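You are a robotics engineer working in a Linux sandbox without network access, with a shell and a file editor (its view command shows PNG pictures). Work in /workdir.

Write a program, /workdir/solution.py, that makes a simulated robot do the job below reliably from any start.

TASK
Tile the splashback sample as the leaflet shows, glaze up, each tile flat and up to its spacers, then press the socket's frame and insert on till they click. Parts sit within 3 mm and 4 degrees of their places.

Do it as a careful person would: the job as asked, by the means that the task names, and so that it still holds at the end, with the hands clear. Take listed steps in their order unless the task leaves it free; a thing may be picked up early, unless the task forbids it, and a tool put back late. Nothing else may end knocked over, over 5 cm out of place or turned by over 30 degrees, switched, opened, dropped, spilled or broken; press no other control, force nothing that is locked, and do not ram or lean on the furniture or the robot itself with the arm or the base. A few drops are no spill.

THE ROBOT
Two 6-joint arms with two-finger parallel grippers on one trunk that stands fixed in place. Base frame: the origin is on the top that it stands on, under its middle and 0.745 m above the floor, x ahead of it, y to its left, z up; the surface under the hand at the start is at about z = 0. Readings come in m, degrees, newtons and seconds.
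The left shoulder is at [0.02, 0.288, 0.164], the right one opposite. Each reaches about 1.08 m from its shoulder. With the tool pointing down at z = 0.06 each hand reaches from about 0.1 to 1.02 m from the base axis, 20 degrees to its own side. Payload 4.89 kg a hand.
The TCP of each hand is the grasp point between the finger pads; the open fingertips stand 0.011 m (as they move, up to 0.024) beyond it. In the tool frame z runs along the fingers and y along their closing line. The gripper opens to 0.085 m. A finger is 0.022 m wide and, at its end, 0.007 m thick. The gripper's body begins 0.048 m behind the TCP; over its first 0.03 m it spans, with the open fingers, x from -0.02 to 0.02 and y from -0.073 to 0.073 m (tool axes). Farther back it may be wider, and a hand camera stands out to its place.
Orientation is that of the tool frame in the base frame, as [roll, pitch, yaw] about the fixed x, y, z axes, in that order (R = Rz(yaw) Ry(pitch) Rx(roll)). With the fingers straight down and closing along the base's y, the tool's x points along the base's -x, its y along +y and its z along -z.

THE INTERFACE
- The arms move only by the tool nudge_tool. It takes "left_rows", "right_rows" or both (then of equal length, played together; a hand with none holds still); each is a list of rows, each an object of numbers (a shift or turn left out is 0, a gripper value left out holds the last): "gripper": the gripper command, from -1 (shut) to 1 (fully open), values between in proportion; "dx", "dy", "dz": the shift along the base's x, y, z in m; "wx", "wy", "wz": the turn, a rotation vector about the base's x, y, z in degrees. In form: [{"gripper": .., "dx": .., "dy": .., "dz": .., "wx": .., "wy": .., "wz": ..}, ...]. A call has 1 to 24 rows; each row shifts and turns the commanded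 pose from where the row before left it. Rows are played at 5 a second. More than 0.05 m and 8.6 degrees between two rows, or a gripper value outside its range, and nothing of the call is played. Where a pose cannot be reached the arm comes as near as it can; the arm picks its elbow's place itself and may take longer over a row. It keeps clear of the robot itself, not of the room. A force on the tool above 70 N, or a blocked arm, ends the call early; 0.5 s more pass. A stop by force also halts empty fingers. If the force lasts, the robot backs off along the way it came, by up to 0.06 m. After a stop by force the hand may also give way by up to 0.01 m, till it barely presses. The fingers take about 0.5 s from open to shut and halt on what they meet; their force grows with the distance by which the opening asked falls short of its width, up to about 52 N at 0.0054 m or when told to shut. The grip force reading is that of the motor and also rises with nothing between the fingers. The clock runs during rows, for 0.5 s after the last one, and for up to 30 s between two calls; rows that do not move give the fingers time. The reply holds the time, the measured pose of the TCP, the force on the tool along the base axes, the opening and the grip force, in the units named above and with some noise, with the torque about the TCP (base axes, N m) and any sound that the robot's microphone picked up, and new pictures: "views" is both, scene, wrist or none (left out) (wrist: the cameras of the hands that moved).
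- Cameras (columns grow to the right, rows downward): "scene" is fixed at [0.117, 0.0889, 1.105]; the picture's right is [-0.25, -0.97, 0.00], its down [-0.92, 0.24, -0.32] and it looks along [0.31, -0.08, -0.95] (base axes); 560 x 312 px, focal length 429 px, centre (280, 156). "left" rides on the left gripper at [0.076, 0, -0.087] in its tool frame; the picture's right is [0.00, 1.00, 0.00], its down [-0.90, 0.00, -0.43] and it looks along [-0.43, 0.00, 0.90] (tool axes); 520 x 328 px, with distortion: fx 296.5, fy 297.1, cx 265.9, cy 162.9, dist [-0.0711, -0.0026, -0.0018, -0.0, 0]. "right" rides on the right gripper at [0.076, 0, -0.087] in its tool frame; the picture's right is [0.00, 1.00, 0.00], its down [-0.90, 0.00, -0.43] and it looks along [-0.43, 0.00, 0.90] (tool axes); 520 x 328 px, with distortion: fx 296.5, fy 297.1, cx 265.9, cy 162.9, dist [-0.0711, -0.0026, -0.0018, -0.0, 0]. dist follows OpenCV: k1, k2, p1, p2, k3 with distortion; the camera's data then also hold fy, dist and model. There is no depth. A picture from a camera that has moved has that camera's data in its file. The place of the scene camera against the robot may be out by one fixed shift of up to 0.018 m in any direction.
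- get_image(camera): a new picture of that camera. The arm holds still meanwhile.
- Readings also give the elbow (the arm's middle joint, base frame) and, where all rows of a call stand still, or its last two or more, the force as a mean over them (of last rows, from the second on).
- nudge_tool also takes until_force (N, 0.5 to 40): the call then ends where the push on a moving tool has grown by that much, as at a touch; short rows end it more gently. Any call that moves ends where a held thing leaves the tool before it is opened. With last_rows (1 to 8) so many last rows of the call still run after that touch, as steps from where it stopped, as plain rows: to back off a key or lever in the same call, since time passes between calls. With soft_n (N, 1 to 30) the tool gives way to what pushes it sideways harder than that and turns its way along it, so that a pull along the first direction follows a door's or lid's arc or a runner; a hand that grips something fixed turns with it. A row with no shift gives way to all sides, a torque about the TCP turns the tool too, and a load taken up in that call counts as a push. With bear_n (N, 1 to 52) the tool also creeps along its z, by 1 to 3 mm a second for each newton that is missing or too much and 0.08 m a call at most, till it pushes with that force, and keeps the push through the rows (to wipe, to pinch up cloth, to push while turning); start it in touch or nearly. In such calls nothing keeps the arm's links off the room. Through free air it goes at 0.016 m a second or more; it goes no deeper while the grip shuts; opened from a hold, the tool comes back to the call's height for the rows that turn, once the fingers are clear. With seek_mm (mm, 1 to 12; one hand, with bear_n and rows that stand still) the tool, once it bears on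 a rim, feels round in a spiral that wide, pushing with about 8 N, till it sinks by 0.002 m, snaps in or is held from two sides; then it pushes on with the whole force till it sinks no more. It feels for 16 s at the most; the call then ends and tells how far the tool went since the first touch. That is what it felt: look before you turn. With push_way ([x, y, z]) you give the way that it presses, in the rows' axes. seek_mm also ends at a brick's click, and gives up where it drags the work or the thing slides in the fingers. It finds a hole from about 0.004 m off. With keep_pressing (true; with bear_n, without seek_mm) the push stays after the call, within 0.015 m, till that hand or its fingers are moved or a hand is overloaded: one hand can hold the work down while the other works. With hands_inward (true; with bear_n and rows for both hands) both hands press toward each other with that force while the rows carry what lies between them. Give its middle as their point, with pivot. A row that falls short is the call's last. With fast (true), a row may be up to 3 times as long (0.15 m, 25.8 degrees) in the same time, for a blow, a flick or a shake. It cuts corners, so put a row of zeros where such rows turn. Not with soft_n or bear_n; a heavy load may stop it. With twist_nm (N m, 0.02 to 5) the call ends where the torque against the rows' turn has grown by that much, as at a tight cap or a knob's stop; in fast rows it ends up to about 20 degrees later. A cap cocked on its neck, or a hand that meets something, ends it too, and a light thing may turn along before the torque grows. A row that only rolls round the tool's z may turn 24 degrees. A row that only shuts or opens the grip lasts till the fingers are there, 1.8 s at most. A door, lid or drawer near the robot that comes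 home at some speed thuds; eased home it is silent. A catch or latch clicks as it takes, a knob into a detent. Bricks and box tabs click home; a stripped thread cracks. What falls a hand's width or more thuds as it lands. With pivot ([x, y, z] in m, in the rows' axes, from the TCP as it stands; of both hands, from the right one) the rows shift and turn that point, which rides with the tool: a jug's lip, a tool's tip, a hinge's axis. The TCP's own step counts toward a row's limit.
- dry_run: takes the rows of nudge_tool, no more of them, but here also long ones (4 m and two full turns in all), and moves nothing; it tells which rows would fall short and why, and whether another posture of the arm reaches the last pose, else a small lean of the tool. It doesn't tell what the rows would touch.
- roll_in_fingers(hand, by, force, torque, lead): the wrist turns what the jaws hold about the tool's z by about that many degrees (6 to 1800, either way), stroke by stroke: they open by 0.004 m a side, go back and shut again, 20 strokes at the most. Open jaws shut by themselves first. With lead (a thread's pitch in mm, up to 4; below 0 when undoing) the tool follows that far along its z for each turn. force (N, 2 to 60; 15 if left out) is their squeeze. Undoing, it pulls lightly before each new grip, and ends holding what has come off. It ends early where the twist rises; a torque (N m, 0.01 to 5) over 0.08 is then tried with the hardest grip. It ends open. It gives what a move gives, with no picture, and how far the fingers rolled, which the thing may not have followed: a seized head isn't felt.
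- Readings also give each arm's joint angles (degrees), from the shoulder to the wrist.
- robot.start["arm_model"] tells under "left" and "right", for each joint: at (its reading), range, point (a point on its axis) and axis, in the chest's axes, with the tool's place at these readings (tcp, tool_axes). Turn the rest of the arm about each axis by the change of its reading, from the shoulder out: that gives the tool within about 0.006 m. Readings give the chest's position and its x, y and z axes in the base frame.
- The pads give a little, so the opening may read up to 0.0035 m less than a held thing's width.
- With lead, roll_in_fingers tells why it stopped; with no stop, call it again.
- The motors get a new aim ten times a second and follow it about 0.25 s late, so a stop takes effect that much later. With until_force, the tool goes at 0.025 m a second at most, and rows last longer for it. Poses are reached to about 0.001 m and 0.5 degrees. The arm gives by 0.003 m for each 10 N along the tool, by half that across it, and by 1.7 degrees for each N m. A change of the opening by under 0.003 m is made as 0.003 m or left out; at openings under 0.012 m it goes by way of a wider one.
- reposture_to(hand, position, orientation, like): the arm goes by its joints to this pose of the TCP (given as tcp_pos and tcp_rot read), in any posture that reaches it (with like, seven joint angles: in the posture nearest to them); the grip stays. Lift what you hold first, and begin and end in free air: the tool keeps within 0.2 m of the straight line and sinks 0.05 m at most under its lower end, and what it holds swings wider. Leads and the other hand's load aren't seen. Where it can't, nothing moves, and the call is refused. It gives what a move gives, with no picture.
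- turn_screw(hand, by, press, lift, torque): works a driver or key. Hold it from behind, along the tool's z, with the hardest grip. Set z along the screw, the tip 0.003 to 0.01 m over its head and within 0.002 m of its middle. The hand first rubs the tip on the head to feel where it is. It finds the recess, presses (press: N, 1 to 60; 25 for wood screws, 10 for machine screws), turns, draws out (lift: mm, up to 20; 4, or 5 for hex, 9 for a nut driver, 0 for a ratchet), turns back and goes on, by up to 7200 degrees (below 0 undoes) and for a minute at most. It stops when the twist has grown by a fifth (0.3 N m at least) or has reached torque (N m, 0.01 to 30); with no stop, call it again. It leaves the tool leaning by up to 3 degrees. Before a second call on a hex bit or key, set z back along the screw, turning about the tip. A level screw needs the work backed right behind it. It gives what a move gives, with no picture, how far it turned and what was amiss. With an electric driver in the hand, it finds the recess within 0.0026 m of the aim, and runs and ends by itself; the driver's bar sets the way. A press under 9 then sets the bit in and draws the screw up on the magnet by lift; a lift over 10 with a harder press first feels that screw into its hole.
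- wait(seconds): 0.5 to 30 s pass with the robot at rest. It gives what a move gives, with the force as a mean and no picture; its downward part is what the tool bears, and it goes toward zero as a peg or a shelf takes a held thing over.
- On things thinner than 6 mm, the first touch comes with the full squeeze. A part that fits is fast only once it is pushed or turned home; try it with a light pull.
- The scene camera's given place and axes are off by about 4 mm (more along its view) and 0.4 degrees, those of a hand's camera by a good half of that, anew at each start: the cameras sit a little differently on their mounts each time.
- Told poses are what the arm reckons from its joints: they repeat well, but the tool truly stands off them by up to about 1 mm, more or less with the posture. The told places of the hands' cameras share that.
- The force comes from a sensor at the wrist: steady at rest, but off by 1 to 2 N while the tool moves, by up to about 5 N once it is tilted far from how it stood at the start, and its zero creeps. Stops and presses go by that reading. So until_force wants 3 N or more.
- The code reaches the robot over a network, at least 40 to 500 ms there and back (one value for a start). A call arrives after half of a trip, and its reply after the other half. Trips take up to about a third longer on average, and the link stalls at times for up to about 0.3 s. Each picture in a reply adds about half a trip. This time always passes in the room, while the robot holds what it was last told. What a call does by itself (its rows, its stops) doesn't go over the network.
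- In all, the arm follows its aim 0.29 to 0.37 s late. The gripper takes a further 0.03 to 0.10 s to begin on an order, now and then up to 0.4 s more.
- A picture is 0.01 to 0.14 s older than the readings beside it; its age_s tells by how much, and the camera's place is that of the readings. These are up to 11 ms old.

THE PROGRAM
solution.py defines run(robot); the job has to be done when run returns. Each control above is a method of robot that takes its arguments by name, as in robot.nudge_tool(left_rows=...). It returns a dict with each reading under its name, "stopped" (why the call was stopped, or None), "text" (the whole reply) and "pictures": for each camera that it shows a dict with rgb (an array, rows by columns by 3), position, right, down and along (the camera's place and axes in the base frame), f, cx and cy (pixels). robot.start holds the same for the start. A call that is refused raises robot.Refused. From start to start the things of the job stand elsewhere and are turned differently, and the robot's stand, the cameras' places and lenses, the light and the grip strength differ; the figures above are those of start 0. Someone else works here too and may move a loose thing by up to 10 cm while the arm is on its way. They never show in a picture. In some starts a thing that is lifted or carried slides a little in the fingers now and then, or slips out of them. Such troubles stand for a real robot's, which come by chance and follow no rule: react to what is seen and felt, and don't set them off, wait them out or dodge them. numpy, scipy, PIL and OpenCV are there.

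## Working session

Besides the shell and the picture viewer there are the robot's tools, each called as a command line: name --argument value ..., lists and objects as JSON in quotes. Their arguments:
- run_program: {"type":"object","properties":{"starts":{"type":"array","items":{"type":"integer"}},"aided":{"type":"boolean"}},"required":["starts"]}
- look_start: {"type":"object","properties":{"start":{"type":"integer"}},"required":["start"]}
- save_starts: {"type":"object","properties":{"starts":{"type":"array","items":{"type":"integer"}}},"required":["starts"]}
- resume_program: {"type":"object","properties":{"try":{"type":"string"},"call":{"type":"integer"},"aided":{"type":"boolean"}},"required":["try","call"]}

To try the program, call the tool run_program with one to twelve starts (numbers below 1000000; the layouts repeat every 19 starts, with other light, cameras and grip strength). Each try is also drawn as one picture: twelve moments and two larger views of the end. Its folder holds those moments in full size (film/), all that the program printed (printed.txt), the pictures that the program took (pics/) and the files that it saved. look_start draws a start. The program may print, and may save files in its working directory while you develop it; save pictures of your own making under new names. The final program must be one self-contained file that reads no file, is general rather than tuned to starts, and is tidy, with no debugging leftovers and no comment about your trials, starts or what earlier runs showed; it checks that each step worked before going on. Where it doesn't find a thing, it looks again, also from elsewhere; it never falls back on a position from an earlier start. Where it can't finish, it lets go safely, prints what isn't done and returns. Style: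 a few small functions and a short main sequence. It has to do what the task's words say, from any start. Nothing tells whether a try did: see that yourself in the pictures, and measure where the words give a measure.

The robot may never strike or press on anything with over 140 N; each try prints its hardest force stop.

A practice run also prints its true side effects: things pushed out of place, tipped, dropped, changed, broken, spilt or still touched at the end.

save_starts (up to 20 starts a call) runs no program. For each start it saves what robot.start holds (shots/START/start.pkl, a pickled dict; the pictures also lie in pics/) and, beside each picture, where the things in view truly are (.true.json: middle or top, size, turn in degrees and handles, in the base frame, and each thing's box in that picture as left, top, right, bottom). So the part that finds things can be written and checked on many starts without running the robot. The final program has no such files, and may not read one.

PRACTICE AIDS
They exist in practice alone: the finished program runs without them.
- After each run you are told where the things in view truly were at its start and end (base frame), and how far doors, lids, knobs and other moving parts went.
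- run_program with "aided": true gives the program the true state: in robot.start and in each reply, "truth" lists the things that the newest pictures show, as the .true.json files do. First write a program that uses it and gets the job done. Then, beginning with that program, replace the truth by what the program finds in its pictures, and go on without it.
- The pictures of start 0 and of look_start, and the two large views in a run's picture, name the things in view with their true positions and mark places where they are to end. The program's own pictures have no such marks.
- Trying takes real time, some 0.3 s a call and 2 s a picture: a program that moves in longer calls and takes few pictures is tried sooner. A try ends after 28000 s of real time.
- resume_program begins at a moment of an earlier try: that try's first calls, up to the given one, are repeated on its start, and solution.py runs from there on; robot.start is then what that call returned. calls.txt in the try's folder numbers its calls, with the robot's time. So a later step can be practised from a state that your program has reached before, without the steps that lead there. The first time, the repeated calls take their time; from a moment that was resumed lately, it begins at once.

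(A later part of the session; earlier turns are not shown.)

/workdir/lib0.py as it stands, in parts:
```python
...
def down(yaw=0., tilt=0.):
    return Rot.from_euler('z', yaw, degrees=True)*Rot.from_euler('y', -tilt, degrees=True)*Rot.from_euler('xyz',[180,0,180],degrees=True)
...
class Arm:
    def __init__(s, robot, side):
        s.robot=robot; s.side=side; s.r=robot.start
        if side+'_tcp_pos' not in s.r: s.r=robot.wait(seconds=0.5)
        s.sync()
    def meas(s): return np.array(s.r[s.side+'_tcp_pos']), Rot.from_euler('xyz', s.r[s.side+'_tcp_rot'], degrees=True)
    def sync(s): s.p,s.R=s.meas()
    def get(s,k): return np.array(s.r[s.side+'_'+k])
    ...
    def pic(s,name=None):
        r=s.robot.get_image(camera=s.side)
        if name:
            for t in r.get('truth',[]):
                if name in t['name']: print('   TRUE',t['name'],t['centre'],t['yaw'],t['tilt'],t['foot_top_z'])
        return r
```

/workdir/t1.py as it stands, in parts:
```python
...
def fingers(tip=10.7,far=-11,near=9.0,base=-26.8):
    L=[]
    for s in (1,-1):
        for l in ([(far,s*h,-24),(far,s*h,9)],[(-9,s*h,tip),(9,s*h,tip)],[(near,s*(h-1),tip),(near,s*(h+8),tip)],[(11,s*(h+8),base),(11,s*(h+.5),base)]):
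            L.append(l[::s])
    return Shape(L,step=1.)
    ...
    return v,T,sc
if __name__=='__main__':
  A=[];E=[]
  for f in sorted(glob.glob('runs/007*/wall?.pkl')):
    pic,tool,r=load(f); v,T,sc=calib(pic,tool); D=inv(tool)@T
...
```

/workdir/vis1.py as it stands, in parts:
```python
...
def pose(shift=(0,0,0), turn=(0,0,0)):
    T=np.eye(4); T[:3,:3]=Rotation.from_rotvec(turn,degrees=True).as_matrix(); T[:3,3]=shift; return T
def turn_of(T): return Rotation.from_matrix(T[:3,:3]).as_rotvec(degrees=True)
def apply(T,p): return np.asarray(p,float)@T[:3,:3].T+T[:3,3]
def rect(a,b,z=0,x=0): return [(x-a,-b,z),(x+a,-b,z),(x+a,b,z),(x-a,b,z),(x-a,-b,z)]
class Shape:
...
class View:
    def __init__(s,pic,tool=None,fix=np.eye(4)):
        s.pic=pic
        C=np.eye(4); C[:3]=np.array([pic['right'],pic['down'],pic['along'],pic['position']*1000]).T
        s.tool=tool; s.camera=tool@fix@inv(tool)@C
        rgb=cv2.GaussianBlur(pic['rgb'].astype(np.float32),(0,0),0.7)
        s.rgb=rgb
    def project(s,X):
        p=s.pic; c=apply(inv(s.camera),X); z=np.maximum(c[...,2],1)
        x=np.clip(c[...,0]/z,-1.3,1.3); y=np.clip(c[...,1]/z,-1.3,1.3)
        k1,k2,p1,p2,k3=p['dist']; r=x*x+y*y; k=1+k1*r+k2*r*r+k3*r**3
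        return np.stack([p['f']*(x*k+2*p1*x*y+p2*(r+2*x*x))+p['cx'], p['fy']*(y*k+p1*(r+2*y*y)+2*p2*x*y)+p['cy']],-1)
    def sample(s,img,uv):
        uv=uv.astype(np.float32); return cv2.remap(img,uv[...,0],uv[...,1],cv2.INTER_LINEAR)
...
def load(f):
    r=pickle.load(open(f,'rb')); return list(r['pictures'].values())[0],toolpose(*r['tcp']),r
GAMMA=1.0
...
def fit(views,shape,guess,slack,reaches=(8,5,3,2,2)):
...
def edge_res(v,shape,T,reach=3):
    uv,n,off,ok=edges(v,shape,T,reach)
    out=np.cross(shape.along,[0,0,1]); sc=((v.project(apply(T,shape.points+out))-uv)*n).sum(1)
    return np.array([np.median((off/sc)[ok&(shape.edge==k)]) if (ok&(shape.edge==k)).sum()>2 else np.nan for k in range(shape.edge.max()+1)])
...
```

```bash
cd /workdir; cat > t2.py <<'EOF'
from t1 import *
import itertools,os
F=fingers(near=9.3)
def calib(files):
    L=[load(f) for f in files]; pic,tool,_=L[0]
    v=View({**pic,'rgb':np.mean([l[0]['rgb'] for l in L],0)},tool)
    g=cv2.GaussianBlur(v.rgb.mean(2),(0,0),1.); g=np.sqrt(np.hypot(*np.gradient(g)))
    S=np.array(list(itertools.product(np.arange(-7,7.1,.7),repeat=3)))
    sc=v.sample(g,v.project(apply(tool,S[:,None]+F.points))).sum(1)-norm(S,axis=1)**2*.1
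    T,s=fit([v],F,tool@pose(S[sc.argmax()]),(3,3,3,.2,.2,.2),(3,2,2))
    return inv(T)@tool,s
def box(a,b,z,x=0): return rect(a,b,z,x)
WALL=Shape([rect(92,165),rect(28,28,12,-26.5),rect(25,25,12,-26.5)[::-1]])
FRAME=Shape([rect(40.5,40.5),rect(28.5,28.5)[::-1]])
circ=[(19.5*np.cos(a),-19.5*np.sin(a),0) for a in np.linspace(0,2*np.pi,41)]
INS=Shape([rect(28,28),circ])
z=lambda l:[(x,y,0) for x,y in l+l[:1]]
GL=Shape([z([(-25,-47),(3,-47),(3,-75),(25,-75),(25,75),(-25,75)])])
GR=Shape([z([(-25,-75),(25,-75),(25,75),(3,75),(3,47),(-25,47)])])
NO=Shape([z([(-25,-75),(25,-75),(25,-30),(-3,-30),(-3,30),(25,30),(25,75),(-25,75)])])
HA=Shape([rect(25,37)])
if __name__=='__main__':
  E={}
  for d in sorted(glob.glob('runs/007*')):
    fix={h:calib([f'{d}/{n}.pkl' for n in (f'wall{h}',f'ov{h}',f'ov{h}M')]) for h in 'LR'}
    for n,h,name,sh,top in [('wallL','L','sample wall block',WALL,56),('wallR','R','sample wall block',WALL,56),('ovL','L','left corner cut tile',GL,24),('ovR','R','right corner cut tile',GR,24),('ovR','R','notched tile',NO,24),('ovL','L','half tile',HA,24),('frameLo','R','socket frame',FRAME,None),('insertLo','R','socket insert',INS,None)]:
        if not os.path.exists(f'{d}/{n}.pkl'): continue
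        pic,tool,r=load(f'{d}/{n}.pkl'); v=View(pic,tool,fix[h][0])
        t=[t for t in r['all'] if t['name']==name][0]
        if t['tilt']: continue
        G=pose((t['centre'][0]*1000,t['centre'][1]*1000,top or t['foot_top_z'][1]*1000),(0,0,t['yaw']+90))
        T,s=fit([v],sh,G,(3,3,3 if sh in (WALL,FRAME,INS) else .3,.1,.1,2),(5,3,2,2)); D=inv(G)@T
        e=edge_res(v,sh,T); E.setdefault(name,[]).append(np.r_[D[:3,3],s,e])
        if sh in(WALL,FRAME,INS): print(d[9:],n,round(fix[h][1],2),D[:3,3],turn_of(D)[2].round(2),round(s,2),e.round(1))
  for k,e in E.items(): print(k,np.nanmedian(e,0),np.nanstd(e,0)[:3])
EOF
python3 t2.py 2>/dev/null | tr -s ' '
```

```text
start10 wallL 0.86 [-0.62 -0.41 -0.25] -0.38 0.7 [-0.1 0. nan 0. 0.1 -0.8 -0. 0.7 -0.9 0.1 -2.1 0.2]
start10 wallR 0.87 [-0.78 0.79 -1.5 ] -0.34 0.73 [ nan 0. -0.1 -0. -0. -0.8 0.2 0.4 -0.8 -0. -2.1 0. ]
start10 frameLo 0.87 [ 0.26 -1.05 -2.24] -0.15 0.61 [-0. -0.1 -0. -0. -0.8 -0.6 -0.9 -0.7]
start11 wallL 0.81 [-0.43 -0.47 -0.97] 0.16 0.7 [-0.9 0.1 nan 0. 0. -0.9 -0.3 0.8 -0.9 0.2 -2.1 0.1]
start11 wallR 0.87 [-0.38 0.71 -0.14] -0.07 0.75 [ nan 0.1 -0.1 -0. -0. -0.6 -0.1 0.3 -0.7 0.1 -2.1 0.3]
start2 wallL 0.87 [-0.15 -1.25 -0.39] -0.53 0.71 [-0. 0. nan -0. 0.2 -0.8 0. 0.3 -0.8 -0. -2.2 0.2]
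start2 wallR 0.87 [-0.19 -0.22 -0.56] -0.42 0.7 [ nan 0. -0.3 0. -0. -0.7 0.2 0.8 -0.9 0.1 -2.3 0.1]
start2 insertLo 0.87 [ 0.12 -0.41 0.01] 0.02 0.99 [-0. -0. -0. 0. -0.2]
start3 wallL 0.87 [-0.54 -0.24 -1.04] 0.56 0.71 [-0.1 0. nan -0. 0.1 -0.8 -0.1 0.5 -0.9 -0.1 -2.3 -0. ]
start3 wallR 0.87 [-0.55 0.1 -0.59] 0.47 0.71 [ nan 0. -0. -0. 0. -0.7 0.1 0.7 -0.8 0.2 -2.3 0.1]
start3 frameLo 0.87 [-0.86 0.83 -1.39] 0.14 0.69 [-0. -0. -0.2 -0. -0.7 -0.5 -0.8 -0.8]
start3 insertLo 0.87 [ 0.3 0.54 -0.43] 0.02 0.95 [ 0. -0.2 0. -0. -0.3]
start4 wallL 0.87 [-1.13 -1.24 -0.57] 0.09 0.7 [-0.3 0.1 nan 0. 0.1 -0.8 0. 0.7 -0.8 0.1 -2.3 0. ]
start4 wallR 0.87 [-0.06 0.23 -0.19] 0.12 0.71 [ nan 0. -0.3 -0. -0.2 -1. 0.2 0.7 -0.9 0. -2.1 -0. ]
start4 insertLo 0.87 [ 0.42 -0.13 0.06] 0.32 1.0 [-0. -0. 0. -0. -0.2]
start6 wallL 0.87 [-1.02 -0.32 -1.01] -0.06 0.7 [-0.6 0.1 nan 0. 0.2 -0.8 -0. 0.7 -0.8 0.3 -2. 0.2]
start6 wallR 0.87 [-0.51 0.01 -0.78] -0.01 0.72 [ nan 0.1 -0.7 0. -0.1 -0.8 0.1 0.5 -0.8 0.1 -2.2 0.2]
start7 wallL 0.87 [-1.03 -1.31 -0.46] -0.15 0.73 [-0.1 0. nan -0.1 0.1 -0.4 -0.2 0.6 -0.8 -0.1 -2.2 0. ]
start7 wallR 0.87 [-0.58 0.32 -0.72] 0.08 0.7 [ nan 0. -0.2 -0. 0. -0.8 0.1 0.7 -0.9 -0.1 -2.3 -0. ]
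start7 insertLo 0.87 [ 0.64 0.53 -0.62] -0.38 0.97 [ 0.1 -0.2 0. -0. -0.3]
start8 wallL 0.87 [-0.99 -1.55 -0.54] -0.16 0.75 [-0.3 0.1 nan -0. 0.2 -0.4 -0.2 0.5 -0.8 -0.1 -2.4 0.1]
start8 wallR 0.85 [-0.92 -0.15 -0.27] 0.11 0.74 [ nan 0.1 -0.6 -0. -0. -0.6 0.4 0.5 -0.8 0.2 -2.4 0.3]
sample wall block [-0.56 -0.23 -0.57 0.71 -0.19 0.05 -0.21 -0.01 0.03 -0.76 0.02 0.64 -0.83 0.09 -2.2 0.14] [0.32 0.69 0.36]
left corner cut tile [-0.55 -0.14 -0.05 0.93 -0.37 -2.22 -0.06 -0.1 -0.19 -0.13] [0.55 1.01 0.01]
right corner cut tile [-0.31 -0.74 -0.04 0.93 -0.09 -0.12 -0.01 -2.12 -0.1 -0.17] [0.66 0.78 0.03]
notched tile [ 0.33 -0.45 -0.06 0.84 -0.13 -0.94 0.19 1.16 0.01 -1.18 -0.44 -0.03] [0.6 0.69 0.02]
half tile [-0.53 -0.42 -0.04 1. -0.44 -0.08 -0.35 -0.08] [0.57 0.77 0.01]
socket frame [-0.3 -0.11 -1.82 0.65 -0.01 -0.04 -0.12 -0.02 -0.75 -0.53 -0.84 -0.74] [0.56 0.94 0.43]
socket insert [ 0.36 0.2 -0.21 0.98 0.01 -0.11 0.02 -0.02 -0.22] [0.19 0.41 0.29]
```

```bash
cd /workdir; cat > main.py <<'EOF'
"""Tile the splashback sample as its leaflet shows, then click the socket on.

Lengths are in mm, angles in degrees, and poses are 4x4 matrices. A part's frame lies in the
middle of its top face. The wall's lies on its adhesive bed, x away from the robot, y to the left.
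"""
from collections import namedtuple
from itertools import product

import cv2
import numpy as np
from numpy.linalg import inv, norm
from scipy.spatial.transform import Rotation


class Setback(Exception):
    """A step did not work out."""


# ---------------------------------------------------------------- geometry

def pose(shift=(0, 0, 0), turn=(0, 0, 0)):
    matrix = np.eye(4)
    matrix[:3, :3] = Rotation.from_rotvec(turn, degrees=True).as_matrix()
    matrix[:3, 3] = shift
    return matrix


def level(x, y, z, yaw=0):
    return pose((x, y, z), (0, 0, yaw))


def downward(x, y, z, yaw, lean=0):
    """A hand pointing down. At yaw 0 it closes along y, and it leans about its closing line."""
    return level(x, y, z, yaw) @ pose(turn=(0, 180 - lean, 0))


def raised(at, by):
    return level(0, 0, by) @ at


def turn_of(at):
    return Rotation.from_matrix(at[:3, :3]).as_rotvec(degrees=True)


def apply(at, points):
    return np.asarray(points, float) @ at[:3, :3].T + at[:3, 3]


def distance(a, b):
    return norm(a[:3, 3] - b[:3, 3])


def near(a, b, mm, degrees):
    return distance(a, b) < mm and norm(turn_of(inv(a) @ b)) < degrees


def loop(corners, z=0):
    return [(x, y, z) for x, y in corners + corners[:1]]


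def rectangle(half_x, half_y, x=0, z=0):
    return loop([(x - half_x, -half_y), (x + half_x, -half_y),
                 (x + half_x, half_y), (x - half_x, half_y)], z)


# ---------------------------------------------------------------- the kit and the gripper

class Shape:
    """Edges to look for in pictures; outlines run with the material on their left."""

    def __init__(self, lines, height=8, colour=None, symmetry=1, grips=(), spacing=2):
        self.lines = [np.array(line, float) for line in lines]
        self.height, self.colour, self.symmetry, self.grips = height, colour, symmetry, grips
        sides = [(a, b, norm(b - a)) for line in self.lines for a, b in zip(line, line[1:])]
        samples = [(a + (b - a) * share, (b - a) / length, number if length > 15 else -1)
                   for number, (a, b, length) in enumerate(sides)
                   for share in np.linspace(0, 1, int(length / spacing) + 2)[1:-1]]
        self.points, self.along, self.side = map(np.array, zip(*samples))
        self.inward = np.cross((0, 0, 1), self.along)
        self.half = np.abs(self.lines[0]).max(0)[:2]

    def twins(self, at):
        """The poses in which the part looks and fits the same."""
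        return [at @ level(0, 0, 0, 360 * k / self.symmetry) for k in range(self.symmetry)]


def green(r, g, b):
    return g > 1.1 * np.maximum(r, b)


def teal(r, g, b):
    return (b > 1.2 * r) & (b > 0.85 * g)


def pale(r, g, b):
    return (g > 75) & (g > 0.85 * r) & (r > 0.8 * g) & (b > 0.62 * g)


Grip = namedtuple("Grip", "x y yaw width bite")
Step = namedtuple("Step", "name part place slide clicks", defaults=(0, False))
Found = namedtuple("Found", "part at support")
Plan = namedtuple("Plan", "cost key grip grasp place")

ACROSS = [Grip(0, y, 90, 50, 6) for y in (0, 15, -15)]
RECESS = loop([(19.7 * np.cos(a), -19.7 * np.sin(a)) for a in np.radians(range(0, 360, 9))])
BLOCK = Shape([rectangle(92, 165)])
WALL = Shape([rectangle(92, 165), rectangle(28, 28, -27, 12)], colour=pale, symmetry=4)
LEFT_CUT = Shape([loop([(-25, -45), (3, -45), (3, -75), (25, -75), (25, 75), (-25, 75)])],
                 colour=green, grips=[Grip(0, -3, 90, 50, 6)])
RIGHT_CUT = Shape([loop([(-25, -75), (25, -75), (25, 75), (3, 75), (3, 45), (-25, 45)])],
                  colour=green, grips=[Grip(0, 3, 90, 50, 6)])
NOTCHED = Shape([loop([(-25, -75), (25, -75), (25, -31), (-2, -31), (-2, 31), (25, 31), (25, 75),
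                       (-25, 75)])],
                colour=teal, grips=[Grip(-13.5, y, 90, 23, 6) for y in (0, 12, -12)])
WHOLE = Shape([rectangle(25, 75)], colour=teal, symmetry=2, grips=ACROSS)
HALF = Shape([rectangle(25, 37)], colour=pale, symmetry=2, grips=ACROSS)
FRAME = Shape([rectangle(40.2, 40.2), rectangle(29, 29)[::-1]], 10, pale, 4,
              [Grip(0, 0, yaw, 81, 7) for yaw in (0, 90)])
INSERT = Shape([rectangle(28, 28), RECESS], 29, pale, 2, [Grip(0, 0, yaw, 56, 7) for yaw in (90, 0)])
PARTS = (LEFT_CUT, RIGHT_CUT, NOTCHED, WHOLE, HALF, FRAME, INSERT)

# The leaflet's steps. An outer tile is laid a finger's thickness off its place and slid home.
STEPS = (
    Step("left corner cut tile", LEFT_CUT, level(0, 76.3, 8)),
    Step("right corner cut tile", RIGHT_CUT, level(0, -76.3, 8)),
    Step("notched tile", NOTCHED, level(-53, 0, 8), -13),
    Step("whole tile", WHOLE, level(53, 0, 8), 13),
    Step("back left half tile", HALF, level(53, 114.7, 8), 13),
    Step("front left half tile", HALF, level(-53, 114.7, 8), -13),
    Step("back right half tile", HALF, level(53, -114.7, 8), 13),
    Step("front right half tile", HALF, level(-53, -114.7, 8), -13),
    Step("socket frame", FRAME, level(-27, 0, 18), clicks=True),
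    Step("socket insert", INSERT, level(-27, 0, 21), clicks=True),
)

OPEN = 85.3
PADS = Shape([[(x, side * (OPEN / 2 + y), z) for x, y, z in line] for side in (1, -1) for line in (
    [(-11, 0, -24), (-11, 0, 9)], [(-9, 0, 10.7), (9, 0, 10.7)],
    [(9.3, 0.5, 10.7), (9.3, 6.5, 10.7)], [(11, 1.5, -26.8), (11, 7, -26.8)])], spacing=1)


def fingertip(gap):
    """How far the fingertips stand beyond the TCP; they swing on links of 57 mm."""
    return np.sqrt(57.15 ** 2 - (gap / 2 - 5.3) ** 2) - 32.7


def finger(gap, side):
    """Points on one finger and its knuckle, in the tool frame."""
    profile = ((0, 7, 11), (5, 8, 11), (9, 11, 11), (20, 13, 11), (34, 15, 11), (41, 22, 14),
               (48, 31, 20), (60, 31, 20))
    return np.array([(across * half_width, side * (gap / 2 + out * thick), fingertip(gap) - up)
                     for up, thick, half_width in profile
                     for across in (-1, -0.5, 0, 0.5, 1) for out in (0, 0.5, 1)])


# ---------------------------------------------------------------- seeing

class View:
    """A hand camera's picture, with a mask of what the hand leaves in sight."""

    def __init__(self, picture, correction=np.eye(4)):
        self.rgb = cv2.GaussianBlur(np.float32(picture["rgb"]), (0, 0), 0.7)
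        self.clear = np.pad(np.ones(np.subtract(self.rgb.shape[:2], 8), np.float32), 4)
        self.focal = np.array([picture["f"], picture.get("fy", picture["f"])])
        self.centre = np.array([picture["cx"], picture["cy"]])
        self.lens = picture.get("dist", np.zeros(5))
        axes = [picture[name] for name in ("right", "down", "along")]
        told = np.column_stack(axes + [np.multiply(picture["position"], 1000)])
        self.camera = correction @ np.vstack([told, (0, 0, 0, 1)])

    def project(self, points):
        local = apply(inv(self.camera), points)
        x, y = (np.clip(local[..., k] / np.maximum(local[..., 2], 1), -1.3, 1.3) for k in (0, 1))
        k1, k2, p1, p2, k3 = self.lens
        r2 = x * x + y * y
        bend = 1 + r2 * (k1 + r2 * (k2 + r2 * k3))
        u = x * bend + 2 * p1 * x * y + p2 * (r2 + 2 * x * x)
        v = y * bend + 2 * p2 * x * y + p1 * (r2 + 2 * y * y)
        return np.stack([u, v], -1) * self.focal + self.centre

    def hide(self, points):
        hull = cv2.convexHull(np.int32(self.project(points)))
        cv2.fillConvexPoly(self.clear, hull, 0)
        cv2.polylines(self.clear, [hull], True, 0, 5)

    def hide_part(self, part, at):
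        mask = np.zeros_like(self.clear)
        for depth in np.linspace(0, part.height, 5):
            face = [np.int32(self.project(apply(at, line - (0, 0, depth)))) for line in part.lines]
            cv2.fillPoly(mask, face if part is FRAME else face[:1], 1)
        self.clear *= 1 - cv2.dilate(mask, np.ones((9, 9)))


def sample(image, pixels):
    pixels = np.float32(pixels)
    grid = pixels.reshape(len(pixels), -1, 2)
    return cv2.remap(image, grid, None, cv2.INTER_LINEAR).reshape(pixels.shape[:-1] + image.shape[2:])


def find_edges(view, shape, at, reach):
    """For each outline point: its pixel, its normal, and the offset of the edge seen (or NaN)."""
    pixels = view.project(apply(at, shape.points))
    along = view.project(apply(at, shape.points + shape.along)) - pixels
    along /= norm(along, axis=1, keepdims=True) + 1e-9
    normals = along[:, ::-1] * (-1, 1)
    offsets = np.arange(-reach - 1, reach + 1.1, 0.5)
    scans = pixels[:, None] + offsets[:, None] * normals[:, None]
    profile = np.mean([sample(view.rgb, scans + k * along[:, None]) for k in (-1.5, 0, 1.5)], 0)
    slope = norm(profile[:, 2:] - profile[:, :-2], axis=2)
    before, middle, after = slope[:, :-2], slope[:, 1:-1], slope[:, 2:]
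    peaks = (middle >= before) & (middle > after) & (middle > 4)
    exact = offsets[2:-2] + (after - before) / np.maximum(2 * middle - before - after, 1e-3) / 4
    best = np.argmax(peaks * np.sqrt(middle) * np.exp(-(offsets[2:-2] / reach) ** 2), 1)
    seen = peaks.any(1) & (sample(view.clear, pixels) > 0.5)
    return pixels, normals, np.where(seen, exact[np.arange(len(best)), best], np.nan)


def fit(view, shape, guess, slack, reaches=(8, 5, 3, 2, 2)):
    """The pose near the guess that lays the shape on the picture's edges.

    slack says how uncertain the guess is in its three shifts and three turns.
    """
    def moved(change):
        return guess @ pose(change[:3], change[3:])

    change, prior = np.zeros(6), np.diag(1 / np.square(slack))
    for reach in reaches:
        pixels, normals, offsets = find_edges(view, shape, moved(change), reach)
        nudged = [view.project(apply(moved(change + e), shape.points)) for e in 0.1 * np.eye(6)]
        seen = np.isfinite(offsets)
        slopes, offsets = 10 * ((nudged - pixels) * normals).sum(2).T[seen], offsets[seen]
        step = np.zeros(6)
        for scale in np.multiply(reach, (1, 0.5, 0.3, 0.3)):
            weighted = slopes.T / (1 + ((offsets - slopes @ step) / scale) ** 2) ** 2
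            step = np.linalg.solve(weighted @ slopes + prior, weighted @ offsets - prior @ change)
        change += step
    return moved(change)


def support(view, shape, at, in_sight=0.4):
    """The share of the outline in sight that lies on edges, less if a whole side is missing."""
    pixels, _, offsets = find_edges(view, shape, at, 2)
    visible, hit = sample(view.clear, pixels) > 0.5, np.abs(offsets) < 1.2
    if visible.mean() < in_sight:
        return 0
    sides = [hit[visible & (shape.side == number)] for number in np.unique(shape.side)]
    missing = sum(len(side) > 5 and side.mean() < 0.3 for side in sides)
    return hit[visible].mean() - 0.08 * missing


def outline_matches(view, part, z, cell=2.5):
    """Level poses at height z at which the picture's edges run like the part's outline."""
    drop = view.camera[2, 3] - z
    middle = view.camera[:2, 3] - view.camera[:2, 2] * drop / view.camera[2, 2]
    radius = int(norm(part.half) / cell) + 2
    xs, ys = (c + np.arange(-0.6 * drop - 100, 0.6 * drop + 100, cell) for c in middle)
    pixels = view.project(np.stack(np.broadcast_arrays(xs[:, None], ys, z), -1))
    along_x, along_y = np.gradient(cv2.GaussianBlur(sample(view.rgb, pixels), (0, 0), 0.8), axis=(0, 1))
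    field = ((along_x + 1j * along_y) ** 2).sum(2)
    field *= sample(view.clear, pixels) / (np.abs(field) + 100)
    field = np.float32(np.dstack([field.real, field.imag]))
    best = np.zeros(np.subtract(field.shape[:2], 2 * radius))
    yaws = np.zeros_like(best)
    for yaw in np.arange(-180 / part.symmetry, 180 / part.symmetry, 130 / radius):
        turn = level(0, 0, 0, yaw)
        i, j, _ = np.int32(np.round(apply(turn, part.points) / cell) + radius).T
        nx, ny, _ = apply(turn, part.inward).T
        template = np.zeros((2 * radius + 1, 2 * radius + 1, 2), np.float32)
        np.add.at(template, (i, j), np.c_[nx * nx - ny * ny, 2 * nx * ny] / len(i))
        score = cv2.matchTemplate(field, template, cv2.TM_CCORR)
        yaws[score > best] = yaw
        best = np.maximum(best, score)
    peaks = np.argwhere((best == cv2.dilate(best, np.ones((11, 11)))) & (best > 0.4))
    peaks = sorted(map(tuple, peaks), key=lambda peak: -best[peak])[:12]
    return [level(xs[i + radius], ys[j + radius], z, yaws[i, j]) for i, j in peaks]


def has_colour(view, part, at):
    pixels = view.project(apply(at, part.points + 4 * part.inward))
    colours = sample(view.rgb, pixels)[sample(view.clear, pixels) > 0.5]
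    return len(colours) > 0 and part.colour(*colours.T).mean() > (0.6 if part.colour is pale else 0.2)


def align_pin_holes(view, at):
    """The insert's pose with its y through the two dark pin holes."""
    holes = [(x, y, z) for x in (-1, 1) for y in (-10.5, -8.5, 8.5, 10.5) for z in (-6, -8)]
    return min((at, at @ level(0, 0, 0, 90)),
               key=lambda option: sample(view.rgb, view.project(apply(option, holes))).mean())


def detect(view, part, z, in_sight=0.8):
    """Every such part in the picture that lies face up with its top at about height z."""
    found = []
    for guess in outline_matches(view, part, z):
        if has_colour(view, part, guess):
            at = fit(view, part, guess, (8, 8, 15, 8, 8, 5), (8, 6, 4, 3, 2, 2))
            share = support(view, part, at, in_sight)
            if share > 0.75 and has_colour(view, part, at):
                found.append(Found(part, align_pin_holes(view, at) if part is INSERT else at, share))
    return found


# ---------------------------------------------------------------- one arm

class Arm:
    def __init__(self, robot, name, side):
        self.robot, self.name, self.side = robot, name, side
        self.foot = level(60, 420 * side, 0)
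        self.mount = np.eye(4)
        self.reply = robot.wait(seconds=0.5)
        self.swing = [self.foot @ level(0, 0, 0, angle * side)
                      @ downward(400, -134 * side, 330, -40 * side) for angle in range(0, 161, 32)]

    @property
    def at(self):
        turn = Rotation.from_euler("xyz", self.reply[self.name + "_tcp_rot"], degrees=True)
        return pose(np.multiply(self.reply[self.name + "_tcp_pos"], 1000), turn.as_rotvec(degrees=True))

    @property
    def gap(self):
        return 1000 * self.reply[self.name + "_finger_gap"]

    @staticmethod
    def row(shift=(0, 0, 0), turn=(0, 0, 0)):
        values = np.r_[np.divide(shift, 1000), turn].tolist()
        return dict(zip(("dx", "dy", "dz", "wx", "wy", "wz"), values))

    def rows(self, goals, mm=40, degrees=8):
        """Rows along straight lines through the goals; the wrist turns by way of its middle."""
        middle, path = downward(0, 0, 0, -40 * self.side), [self.at]
        for goal in goals:
            ends = [np.r_[at[:3, 3], turn_of(at @ inv(middle))] for at in (path[-1], goal)]
            span = ends[1] - ends[0]
            count = int(max(norm(span[:3]) / mm, norm(span[3:]) / degrees)) + 1
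            path += [pose(v[:3], v[3:]) @ middle for v in np.linspace(*ends, count + 1)[1:]]
        return [self.row(b[:3, 3] - a[:3, 3], turn_of(b @ inv(a))) for a, b in zip(path, path[1:])]

    def play(self, rows, **options):
        """Play the rows; False if something stopped them."""
        for first in range(0, len(rows), 24):
            self.reply = self.robot.nudge_tool(**{self.name + "_rows": rows[first:first + 24]}, **options)
            if self.reply["stopped"]:
                return False
        return True

    def reaches(self, *goals):
        rows = self.rows(goals, mm=1000, degrees=45)
        return "every row is in reach" in self.robot.dry_run(**{self.name + "_rows": rows})["text"]

    def go(self, *goals):
        if not self.play(self.rows(goals) + [self.row()]) or not near(self.at, goals[-1], 5, 3):
            raise Setback(self.reply["stopped"] or f"the {self.name} hand fell short of its goal")

    def settle(self, goal):
        """Go to the goal and take up what error is left."""
        self.go(goal)
        for _ in range(4):
            shift, turn = goal[:3, 3] - self.at[:3, 3], turn_of(goal @ inv(self.at))
            shift, turn = shift * (np.abs(shift) > 0.5), turn * (np.abs(turn) > 0.3)
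            if not shift.any() and not turn.any():
                return
            self.play([self.row(0.5 * shift, 0.5 * turn), self.row()])

    def shift(self, way, pace=20, **options):
        count = int(norm(way) / pace) + 1
        return self.play([self.row(np.divide(way, count))] * count, **options)

    def feel(self, way, pace=1.2, force=4):
        """Move until the hand or its load touches something; True if it did."""
        return not self.shift(way, pace, until_force=force)

    def jaws(self, gap):
        self.play([{"gripper": float(np.clip(gap / 42.5 - 1, -1, 1))}, self.row()])

    def picture(self):
        return self.robot.get_image(camera=self.name)["pictures"][self.name]

    def look(self):
        view = View(self.picture(), self.at @ self.mount @ inv(self.at))
        for side in (1, -1):
            view.hide(apply(self.at, finger(self.gap, side)))
        return view

    def calibrate(self):
        """Find how the camera sits from the open pads; averaging blurs what lies behind them."""
        self.jaws(OPEN)
        shifts, pictures = np.array(list(product(np.arange(-7, 7.1, 0.7), repeat=3))), []
        for k in range(6):
            self.go(downward(400 - 15 * k, (300 - 30 * k) * self.side, 300, -60 * self.side))
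            pictures.append(self.picture())
            if len(pictures) < 3:
                continue
            view = View({**pictures[-1], "rgb": np.mean([p["rgb"] for p in pictures], 0)})
            edges = np.sqrt(np.hypot(*np.gradient(cv2.GaussianBlur(view.rgb.mean(2), (0, 0), 1))))
            scores = sample(edges, view.project(apply(self.at, shifts[:, None] + PADS.points))).sum(1)
            guess = self.at @ pose(shifts[scores.argmax()])
            pads = fit(view, PADS, guess, (3, 3, 3, 0.2, 0.2, 0.2), (3, 2, 2))
            if support(view, PADS, pads) > 0.8:
                self.mount = inv(pads) @ self.at
                return
        raise Setback(f"the {self.name} camera does not make out its fingers")

    def park(self):
        """Swing round to the back, so that the other arm has the whole bench."""
        self.go(*self.swing)

    def unpark(self):
        self.go(*self.swing[::-1])


# ---------------------------------------------------------------- what is where

class Bench:
    def __init__(self, robot):
        self.arm, self.idle = Arm(robot, "left", 1), Arm(robot, "right", -1)
        self.wall = self.board = None
        self.loose, self.done, self.failed_grasps = [], [], []

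    def prepare(self):
        self.idle.calibrate()
        self.idle.park()
        self.arm.calibrate()
        for attempt in range(3):
            self.survey(attempt)
            if self.wall is not None:
                self.inspect()
                self.board = self.wall @ level(-43, 0, -47)
                return
        raise Setback("the sample wall is not to be seen")

    def swap_arms(self):
        self.arm.park()
        self.arm, self.idle = self.idle, self.arm
        self.arm.unpark()
        self.inspect()

    def survey(self, attempt):
        """Look over the bench for the wall and the loose parts; each attempt looks from elsewhere."""
        x, shift, yaw, lean = ((360, 0, 90, -15), (330, -70, 60, -5), (400, 30, 20, -20))[attempt % 3]
        arm, views = self.arm, []
        arm.jaws(OPEN)
        for y in (340, 180, 20, -140, -300):
            spot = downward(x, (y + shift) * arm.side, 320, -yaw * arm.side, lean)
            if arm.reaches(spot):
                arm.go(spot)
                views.append(arm.look())
        walls = [found for view in views for found in detect(view, WALL, 56, in_sight=0.6)]
        if walls:
            at = max(walls, key=lambda found: found.support).at
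            self.wall = level(*at[:3, 3], turn_of(at)[2])
        found = [one for view in views for part in PARTS
                 for z in ((22, 60) if attempt else (22,)) for one in detect(view, part, z)]
        taken, self.loose = [self.wall @ step.place for step in self.done], []
        for one in sorted(found, key=lambda one: -one.support):
            if all(distance(one.at, other) > 12 for other in taken):
                taken.append(one.at)
                self.loose.append(one)

    def track_wall(self, view, slack=(1.5, 1.5, 0.7, 0.05, 0.05, 0.5), reaches=(6, 4, 2, 2)):
        """Bring the wall's pose up to date; False if its edges are not where they were."""
        shape = BLOCK if any(step.part is FRAME for step in self.done) else WALL
        at = fit(view, shape, self.wall, slack, reaches)
        seen = support(view, BLOCK, at, in_sight=0.05) > 0.5
        if seen:
            self.wall = level(*at[:3, 3], turn_of(at)[2])
        return seen

    def inspect(self):
        """Look at the whole wall from above."""
        for attempt in (1, 2, 3):
            self.arm.go(self.wall @ downward(-10, 60 * self.arm.side, 195, -90 * self.arm.side, -8))
            self.arm.jaws(OPEN)
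            view = self.arm.look()
            if self.track_wall(view, (4, 4, 4, 0.05, 0.05, 2)):
                return view
            self.survey(attempt)
        raise Setback("the sample wall is not to be seen")

    def clearance(self, hand, gap, target):
        """How far the fingers would stay from everything but the target."""
        boxes = [(np.eye(4), (2000, 2000)), (self.board, (155, 420)), (self.wall, WALL.half),
                 (self.board @ level(-115, -60, 22), (33, 33)),
                 (self.wall @ level(-27, 0, 12), (28, 28))]
        boxes += [(self.wall @ level(0, y, 11), (79, 2)) for y in (-158, 158)]
        boxes += [(self.wall @ step.place, step.part.half) for step in self.done]
        boxes += [(one.at, one.part.half) for one in self.loose if one is not target]
        points = apply(hand, np.vstack([finger(gap, 1), finger(gap, -1)]))
        local = [(apply(inv(top), points), half) for top, half in boxes]
        return min(np.maximum((np.abs(p[:, :2]) - half).max(1), 2 * p[:, 2]).min() for p, half in local)

    def carrying(self, hand, part=None):
        """That pose of the hand, raised till it and its load pass over the wall."""
        height = self.wall[2, 3] + 50 + (part.height - 8 if part else 0)
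        return raised(hand, max(height - hand[2, 3], 15))


# ---------------------------------------------------------------- picking up

def opening(grip):
    return min(grip.width + 9, OPEN)


def grasp_options(bench, target, step):
    """The ways for the working arm to take the part, best first; a grasp is hand in part frame."""
    arm, options = bench.arm, []
    easy = downward(0, 0, 0, -70 * arm.side)
    for (rank, grip), flip, lean in product(enumerate(target.part.grips), (0, 180), (0, 18, -18)):
        corner = 10 * abs(np.sin(np.radians(lean)))
        grasp = (downward(grip.x, grip.y, corner - grip.bite, grip.yaw + flip, lean)
                 @ level(0, 0, -fingertip(grip.width)))
        room = bench.clearance(target.at @ grasp, opening(grip), target)
        place = min(target.part.twins(level(step.slide, 0, 0) @ step.place),
                    key=lambda twin: norm(turn_of(inv(easy) @ twin @ grasp)))
        twist = sum(norm(turn_of(inv(easy) @ at @ grasp)) for at in (target.at, place))
        key = (step.name, rank, lean)
        cost = (3 * max(4 - room, 0) + 2 * rank + abs(lean) / 3 + twist / 90
                + 5 * bench.failed_grasps.count(key))
        if room > 0:
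            options.append(Plan(cost, key, grip, grasp, place))
    return sorted(options, key=lambda plan: plan.cost)


def plan_grasp(bench, target, step):
    """Choose an arm and a grasp with which both the part and its place are in reach."""
    def handy(arm):
        return 262 < distance(arm.foot, target.at) < 885

    for swap in (handy(bench.idle) and not handy(bench.arm), True):
        if swap:
            bench.swap_arms()
        for plan in grasp_options(bench, target, step):
            take, put = target.at @ plan.grasp, bench.wall @ plan.place @ plan.grasp
            over_take, over_put = (bench.carrying(hand, step.part) for hand in (take, put))
            if bench.arm.reaches(over_take, take, over_take, over_put, put):
                return plan
    raise Setback("no hand can get at it")


def approach(bench, step):
    """Bring the open hand over the nearest such part, looking again until it lies as expected."""
    matching = [one for one in bench.loose if one.part is step.part]
    if not matching:
        raise Setback("it is not to be seen")
    target = min(matching, key=lambda one: distance(one.at, bench.wall @ step.place))
    for _ in range(4):
        plan = plan_grasp(bench, target, step)
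        bench.arm.go(bench.carrying(target.at @ plan.grasp, step.part))
        seen = detect(bench.arm.look(), step.part, target.at[2, 3], in_sight=0.6)
        if not seen:
            break
        before, target = target, min(seen, key=lambda one: distance(one.at, target.at))
        bench.loose = [target if one is before else one for one in bench.loose]
        for twin in step.part.twins(target.at):
            if near(twin, before.at, 3, 4):
                return plan, twin
    raise Setback("it is no longer where it was seen")


def pick(bench, step):
    """Take the part and lift it; gives the plan by which it is held."""
    plan, at = approach(bench, step)
    arm = bench.arm
    bench.failed_grasps.append(plan.key)
    arm.jaws(opening(plan.grip))
    short = plan.grasp @ level(0, 0, -16)
    arm.go(raised(at @ short, max(arm.at[2, 3] - (at @ short)[2, 3], 0)))
    if arm.feel((at @ short)[:3, 3] - arm.at[:3, 3], pace=5, force=6):
        raise Setback("the hand met something on its way down")
    view = arm.look()
    at = fit(view, step.part, at, (2, 2, 2, 1.5, 1.5, 2))
    if support(view, step.part, at) < 0.6:
        raise Setback("it is no longer where it was seen")
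    arm.settle(at @ short)
    arm.feel(16 * arm.at[:3, 2], pace=2, force=5)
    if distance(arm.at, at @ plan.grasp) > 3:
        raise Setback("the fingers did not get round it")
    arm.jaws(plan.grip.width - 8)
    if abs(arm.gap - plan.grip.width) > 4:
        raise Setback("the fingers did not close on it")
    bench.failed_grasps.pop()
    bench.loose = [one for one in bench.loose if distance(one.at, at) > 12]
    arm.go(bench.carrying(arm.at, step.part))
    return plan


# ---------------------------------------------------------------- putting in place

def see_held(bench, part, grasp):
    """Measure in one picture how the part sits in the fingers and where the wall is."""
    view = bench.arm.look()
    at = fit(view, part, bench.arm.at @ inv(grasp), (3, 3, 2, 2, 2, 2), (12, 8, 5, 3, 2, 2))
    if support(view, part, at) < 0.55:
        raise Setback("it no longer sits in the fingers")
    view.hide_part(part, at)
    bench.track_wall(view)
    return inv(at) @ bench.arm.at


def lay(bench, step, plan):
    """Lower the part onto its place, and let go once it is seen to lie there."""
    arm, grasp = bench.arm, plan.grasp
    for _ in range(4):
        arm.go(bench.carrying(bench.wall @ plan.place @ grasp, step.part))
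        grasp = see_held(bench, step.part, grasp)
        goal = bench.wall @ plan.place @ grasp
        arm.settle(bench.carrying(goal, step.part))
        arm.feel((0, 0, goal[2, 3] - arm.at[2, 3] - 3))
        grasp = see_held(bench, step.part, grasp)
        error = inv(bench.wall @ plan.place) @ arm.at @ inv(grasp)
        if norm(error[:2, 3]) < 1.5 and error[2, 3] < (9 if step.clicks else 1.5) and norm(turn_of(error)) < 2.5:
            arm.jaws(plan.grip.width + 4)
            arm.shift((0, 0, 20))
            return
        arm.go(bench.carrying(arm.at, step.part))
    raise Setback("it does not go down into its place")


def slide_home(bench, step):
    """Push the tile by its outer edge with shut fingers until it meets its spacers."""
    arm, outward = bench.arm, np.sign(step.slide)
    behind = downward(step.slide + outward * 36, 0, fingertip(0) - 5.5, -90 * arm.side)
    arm.jaws(0)
    arm.settle(raised(bench.wall @ step.place @ behind, 16))
    if arm.feel((0, 0, -16), pace=3, force=5):
        raise Setback("the fingers did not get behind it")
    arm.feel(-outward * 22 * bench.wall[:3, 0], pace=1, force=5)
    arm.shift(outward * 4 * bench.wall[:3, 0])
    arm.shift((0, 0, 20))


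def press_home(bench, step):
    """Press on the part, harder each time, until it clicks."""
    arm = bench.arm
    gap = 62 if step.part is FRAME else 0
    arm.jaws(gap)
    arm.settle(bench.wall @ step.place @ downward(0, 0, fingertip(gap) + 15, -90 * arm.side))
    arm.feel((0, 0, -28), pace=2)
    for force in (15, 30, 50):
        arm.play([arm.row()] * 8, bear_n=force)
        if "click" in arm.reply["text"]:
            break
    arm.shift((0, 0, 30))


def in_place(bench, view, step):
    at = fit(view, step.part, bench.wall @ step.place, (2, 2, 0.5, 0.5, 0.5, 2), (3, 2, 2))
    return support(view, step.part, at) > 0.6 and near(at, bench.wall @ step.place, 2.2, 2.5)


def let_go(bench):
    """Set down whatever is in the hand, open it and rise clear."""
    arm = bench.arm
    if arm.gap > 5 and arm.reply[arm.name + "_grasp_force"] > 10:
        arm.feel((0, 0, -arm.at[2, 3]), pace=3)
    if arm.gap > 5:
        arm.jaws(arm.gap + 5)
    arm.shift((0, 0, max(150 - arm.at[2, 3], 0)))


def install(bench, step):
    """Do one of the leaflet's steps; after a setback, look round and try again."""
    for attempt in range(5):
        try:
            if attempt:
                bench.survey(attempt)
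                if in_place(bench, bench.inspect(), step) and not step.clicks:
                    return
            lay(bench, step, pick(bench, step))
            if step.slide:
                slide_home(bench, step)
            if step.clicks:
                press_home(bench, step)
            if in_place(bench, bench.inspect(), step):
                return
            raise Setback("it does not lie in its place")
        except Setback as setback:
            print(f"{step.name}: {setback}")
            let_go(bench)
    raise Setback(f"gave up on the {step.name}")


def run(robot):
    bench = Bench(robot)
    try:
        bench.prepare()
        for step in STEPS:
            install(bench, step)
            bench.done.append(step)
    except (Setback, robot.Refused) as trouble:
        print(f"Stopped: {trouble}")
        let_go(bench)
    left = [step.name for step in STEPS[len(bench.done):]]
    print("Not done: " + ", ".join(left) if left else "The sample is tiled and the socket is on.")
EOF
cat > dbg.py <<'EOF'


# ======== development logging
import pickle as _pk, time as _time, sys as _sys
np.set_printoptions(precision=1, suppress=True, linewidth=200)
_log=open('log.txt','w'); _S={'truth':[], 'n':0}
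def _p(*a): print(*a,file=_log,flush=True)
_N={id(globals()[k]):k for k in 'BLOCK WALL LEFT_CUT RIGHT_CUT NOTCHED WHOLE HALF FRAME INSERT PADS'.split()}
def _f(T): return ' '.join(f'{v:.1f}' for v in T[:3,3])+' / '+' '.join(f'{v:.1f}' for v in turn_of(T))
class _R:
    def __init__(s,r): s.r=r; s.Refused=r.Refused; s.start=r.start; s.last={}
    def __getattr__(s,k):
        def f(**kw):
            r=getattr(s.r,k)(**kw); _S['n']+=1
            fr=_sys._getframe(1); st=[]
            while fr and len(st)<5: st.append(fr.f_code.co_name); fr=fr.f_back
            who='<'.join(x for x in st if x not in('play','w','run','_run','install','shift'))
            h='left' if 'left_rows' in kw else 'right'
            if k=='nudge_tool':
                ex={a:b for a,b in r.items() if not a.startswith(('left_','right_','chest')) and 'allow' not in a and 'so far' not in a and a not in('time','text','pictures','stopped','truth')}
                _p(f"#{_S['n']} t{r['time']} {who} {h[0]}{len(kw[h+'_rows'])}",{a:b for a,b in kw.items() if 'rows' not in a} or '',np.array(r[h+'_tcp_pos'])*1000,np.array(r[h+'_tcp_rot']),'F',np.array(r[h+'_force']),'g',round(r[h+'_finger_gap']*1000,1),r[h+'_grasp_force'],('STOP '+r['stopped'][11:120].replace('the force on the tool changed by as much as was asked; the commanded pose now lies on','touch')) if r['stopped'] else '',ex or '')
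            elif k=='dry_run': _p(f"#{_S['n']} dry {h[0]}",r['text'][:110].replace('\n','|'))
            else: _p(f"#{_S['n']} {k} {who}")
            if k=='get_image':
                _S['pic']=list(r['pictures'].values())[0]
                if 'truth' in r:
                    _S['truth']=r['truth']
                    for t in r['truth']:
                        key=(t['name'],tuple(t['centre']),t['yaw'],t['tilt'])
                        if key not in s.last: s.last[key]=1; _p('   TRUE',*key)
            return r
        return f
_look=Arm.look
def _lk(s):
    v=_look(s); _pk.dump(dict(pic={**_S['pic'],'rgb':cv2.imencode('.png',_S['pic']['rgb'])[1]},at=s.at,mount=s.mount,gap=s.gap,truth=_S['truth']),open(f"v{_S['n']:04d}.pkl",'wb')); return v
Arm.look=_lk
_sup=support
def support(view,shape,at,*a,**k):
    r=_sup(view,shape,at,*a,**k); c=_sys._getframe(1).f_code.co_name
    if c!='detect' or r>0.6: _p(f'   see {c} {_N.get(id(shape))} {r:.2f} at',_f(at))
    return r
_inp=in_place
def in_place(bench,view,step,*a,**k):
    r=_inp(bench,view,step,*a,**k); at=fit(view, step.part, bench.wall @ step.place, (2, 2, 0.5, 0.5, 0.5, 2), (3, 2, 2))
    _p('  CHECK',step.name,r,_f(inv(bench.wall@step.place)@at)); return r
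_pg=plan_grasp
def plan_grasp(bench,*a,**k):
    r=_pg(bench,*a,**k); _p('  PLAN',bench.arm.name,r.key,round(r.cost,1),r.grip); return r
_print=print
def print(*a,**k):
    _print(*a,**k)
    if 'file' not in k: _print('PRINT',*a,file=_log,flush=True)
_run=run
def run(robot):
    t=_time.process_time(); _run(_R(robot)); _p('cpu',_time.process_time()-t)
EOF
cat > t3.py <<'EOF'
import main as M, vis1, t2, glob, time, numpy as np
from main import *
np.set_printoptions(precision=1,suppress=True,linewidth=170)
NM={'sample wall block':WALL,'left corner cut tile':LEFT_CUT,'right corner cut tile':RIGHT_CUT,'notched tile':NOTCHED,'whole tile':WHOLE,'half tile':HALF,'socket frame':FRAME,'socket insert':INSERT}
for d in sorted(glob.glob('runs/007*')):
    fix={h:t2.calib([f'{d}/{n}.pkl' for n in (f'wall{h}',f'ov{h}',f'ov{h}M')])[0] for h in 'LR'}
    res={}; t0=time.time()
    for n in 'ovL ovLM ovR ovRM'.split():
        pic,tool,r=vis1.load(f'{d}/{n}.pkl'); v=View(pic,tool@fix[n[2]]@inv(tool))
        for s in (1,-1): v.hide(apply(tool,finger(OPEN,s)))
        for name,P in NM.items():
            for f in detect(v,P,56 if P is WALL else 22,0.6 if P is WALL else 0.8):
                c=apply(f.at,(0,0,-P.height/2 if P is not WALL else -16.5))
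                i,t=min([(i,t) for i,t in enumerate(r['all']) if t['name']==name] or [(-1,dict(centre=[0,0,0],yaw=0))],key=lambda it:norm(np.array(it[1]['centre'])*1000-c))
                e=norm(np.array(t['centre'])*1000-c); ey=(turn_of(f.at)[2]-t['yaw']-90+180/P.symmetry)%(360/P.symmetry)-180/P.symmetry
                if e>10 or abs(ey)>5: print('  BAD',n,name,c,round(e),round(ey),round(f.support,2))
                else: res.setdefault(i,[]).append(f'{e:.0f}/{f.support:.2f}')
    print(d,round(time.time()-t0),[(t['name'][:8],' '.join(res.get(i,['MISS']))) for i,t in enumerate(r['all']) if t['name'] in NM])
EOF
python3 t3.py 2>&1 | tr -d "'"
```

```text
  BAD ovL half tile [244.9 161.4  46.8] 146 63 0.81
  BAD ovLM half tile [240.1 133.3  63.4] 177 -28 0.9
  BAD ovLM half tile [579.1  51.2  31. ] 376 -19 0.83
  BAD ovR notched tile [ 366.6 -257.7   10.5] 10 0 1.0
  BAD ovR whole tile [ 366.7 -257.8   11. ] 607 0 0.86
  BAD ovRM half tile [234.2 103.1  53.8] 205 -26 0.95
runs/007_start10 10 [(sample w, 1/0.94 2/0.84), (left cor, 6/0.86), (right co, 5/0.98), (whole ti, 5/1.00), (notched , MISS), (half til, 3/1.00), (half til, 5/1.00), (half til, 3/1.00 2/1.00), (half til, 2/1.00), (socket f, 1/1.00 1/1.00 2/1.00), (socket i, 1/0.92)]
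  BAD ovL whole tile [339.4 356.1  10.8] 42 0 0.79
  BAD ovL half tile [342.4 328.7  34.2] 98 2 0.78
  BAD ovLM half tile [173.8 146.6  55.4] 144 -42 0.93
  BAD ovLM half tile [556.8  67.7  21.3] 358 -18 0.81
  BAD ovR whole tile [ 340.7 -293.3   16. ] 608 0 0.86
  BAD ovRM half tile [168.8 141.5  13.4] 147 -35 0.94
  BAD ovRM socket insert [ 180.4 -103.8   35.4] 14 -2 0.87
  BAD ovRM socket insert [163.3 131.   17.3] 235 79 0.8
runs/007_start11 9 [(sample w, MISS), (left cor, 5/0.99), (right co, 4/1.00), (whole ti, 7/1.00), (notched , 4/1.00), (half til, 1/1.00), (half til, 1/1.00), (half til, 5/1.00), (half til, 4/1.00), (socket f, 1/1.00), (socket i, MISS)]
  BAD ovL whole tile [341.7 264.3   9.9] 11 0 1.0
  BAD ovL half tile [340.  302.5   9.5] 86 0 0.98
  BAD ovLM half tile [157.8 218.2  43.4] 106 -30 0.92
  BAD ovLM half tile [565.3 123.4  14.7] 316 -5 0.81
  BAD ovR whole tile [ 371.2 -341.2   17.4] 611 0 0.86
  BAD ovRM half tile [224.2 133.8  14.9] 85 0 0.83
runs/007_start2 10 [(sample w, 2/0.80 1/0.87), (left cor, 1/0.85), (right co, 5/0.86), (whole ti, MISS), (notched , 3/0.99), (half til, 5/1.00), (half til, 2/1.00 5/1.00), (half til, 3/1.00), (half til, 2/1.00), (socket f, 2/1.00), (socket i, 2/1.00 4/1.00)]
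  BAD ovL notched tile [364.4 328.6   9.4] 610 -179 0.87
  BAD ovL whole tile [365.  285.6  13.1] 44 1 0.76
  BAD ovR whole tile [ 370.4 -280.4   11.5] 609 0 0.88
  BAD ovRM half tile [ 220.6 -140.4    4.3] 108 -20 0.84
  BAD ovRM half tile [586.7 -80.   27.9] 335 -86 0.76
runs/007_start3 10 [(sample w, 1/0.97 1/0.86), (left cor, 5/0.96), (right co, 4/0.86), (whole ti, 10/1.00), (notched , 9/0.86), (half til, 6/1.00), (half til, 7/1.00), (half til, 6/1.00 4/1.00), (half til, 6/1.00), (socket f, 2/1.00 1/1.00), (socket i, 4/0.99 1/1.00)]
  BAD ovLM half tile [247.9 -88.   17. ] 117 -49 0.81
  BAD ovLM half tile [586.3  90.9  31.5] 357 -13 0.82
  BAD ovR whole tile [ 390.1 -244.5   13.4] 609 0 0.86
  BAD ovR half tile [237.8 -68.5   9.8] 139 38 0.92
  BAD ovR half tile [247.4 -83.5  16.5] 121 40 0.83
  BAD ovRM half tile [ 571.  -125.    28.3] 274 88 0.76
  BAD ovRM half tile [605.5 -99.4   6.7] 314 0 0.79
runs/007_start4 10 [(sample w, 3/0.84 3/0.83), (left cor, 5/0.86), (right co, 8/0.85), (whole ti, 5/1.00), (notched , 6/0.85), (half til, 3/1.00), (half til, 4/1.00), (half til, 2/1.00 2/1.00), (half til, 3/1.00), (socket f, MISS), (socket i, 2/0.98 1/1.00 1/1.00)]
  BAD ovLM half tile [190.1 261.7  26.6] 109 69 0.87
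  BAD ovR whole tile [ 359.9 -353.2   17.7] 611 0 0.86
  BAD ovRM half tile [ 599.5 -183.6   23.9] 342 -1 0.86
runs/007_start6 10 [(sample w, 1/0.96), (left cor, 5/0.95), (right co, 5/1.00), (whole ti, 8/1.00), (notched , 3/1.00), (half til, 1/1.00), (half til, 1/1.00 2/1.00), (half til, 1/1.00), (half til, 3/1.00), (socket f, MISS), (socket i, MISS)]
  BAD ovLM half tile [225.8 135.5  44.9] 193 11 0.91
  BAD ovR whole tile [ 389.6 -242.6   10.3] 608 0 0.88
  BAD ovR half tile [498.  -85.6  13.5] 220 -87 0.85
  BAD ovRM half tile [226.4 103.9  44.3] 222 -78 0.97
  BAD ovRM half tile [190.6 -55.5  56.8] 180 45 0.87
  BAD ovRM half tile [598.1 -69.1  18.3] 317 -1 0.82
  BAD ovRM half tile [611.9 -95.    8.9] 321 0 0.79
runs/007_start7 10 [(sample w, 2/0.98 3/0.82), (left cor, 5/0.85), (right co, 7/0.85), (whole ti, 5/1.00), (notched , 10/1.00), (half til, 6/1.00), (half til, 4/1.00), (half til, 4/1.00 1/1.00), (half til, 3/1.00), (socket f, 3/1.00 1/1.00), (socket i, 2/1.00)]
  BAD ovL whole tile [339.9 354.2  17.6] 39 0 0.76
  BAD ovL half tile [339.  324.8  12.3] 96 0 0.81
  BAD ovLM half tile [127.6 171.9  38.8] 156 -12 0.84
  BAD ovLM socket insert [106.  174.2   8. ] 256 -18 0.82
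  BAD ovR whole tile [ 338.6 -295.3   16.8] 610 0 0.86
  BAD ovRM half tile [ 523.3 -207.1   32.4] 271 77 0.81
runs/007_start8 10 [(sample w, 2/0.83), (left cor, 3/0.86), (right co, 4/1.00), (whole ti, 8/1.00), (notched , 5/0.86), (half til, 2/1.00), (half til, 4/1.00 2/1.00), (half til, MISS), (half til, 2/1.00), (socket f, 2/1.00), (socket i, 2/1.00)]
```

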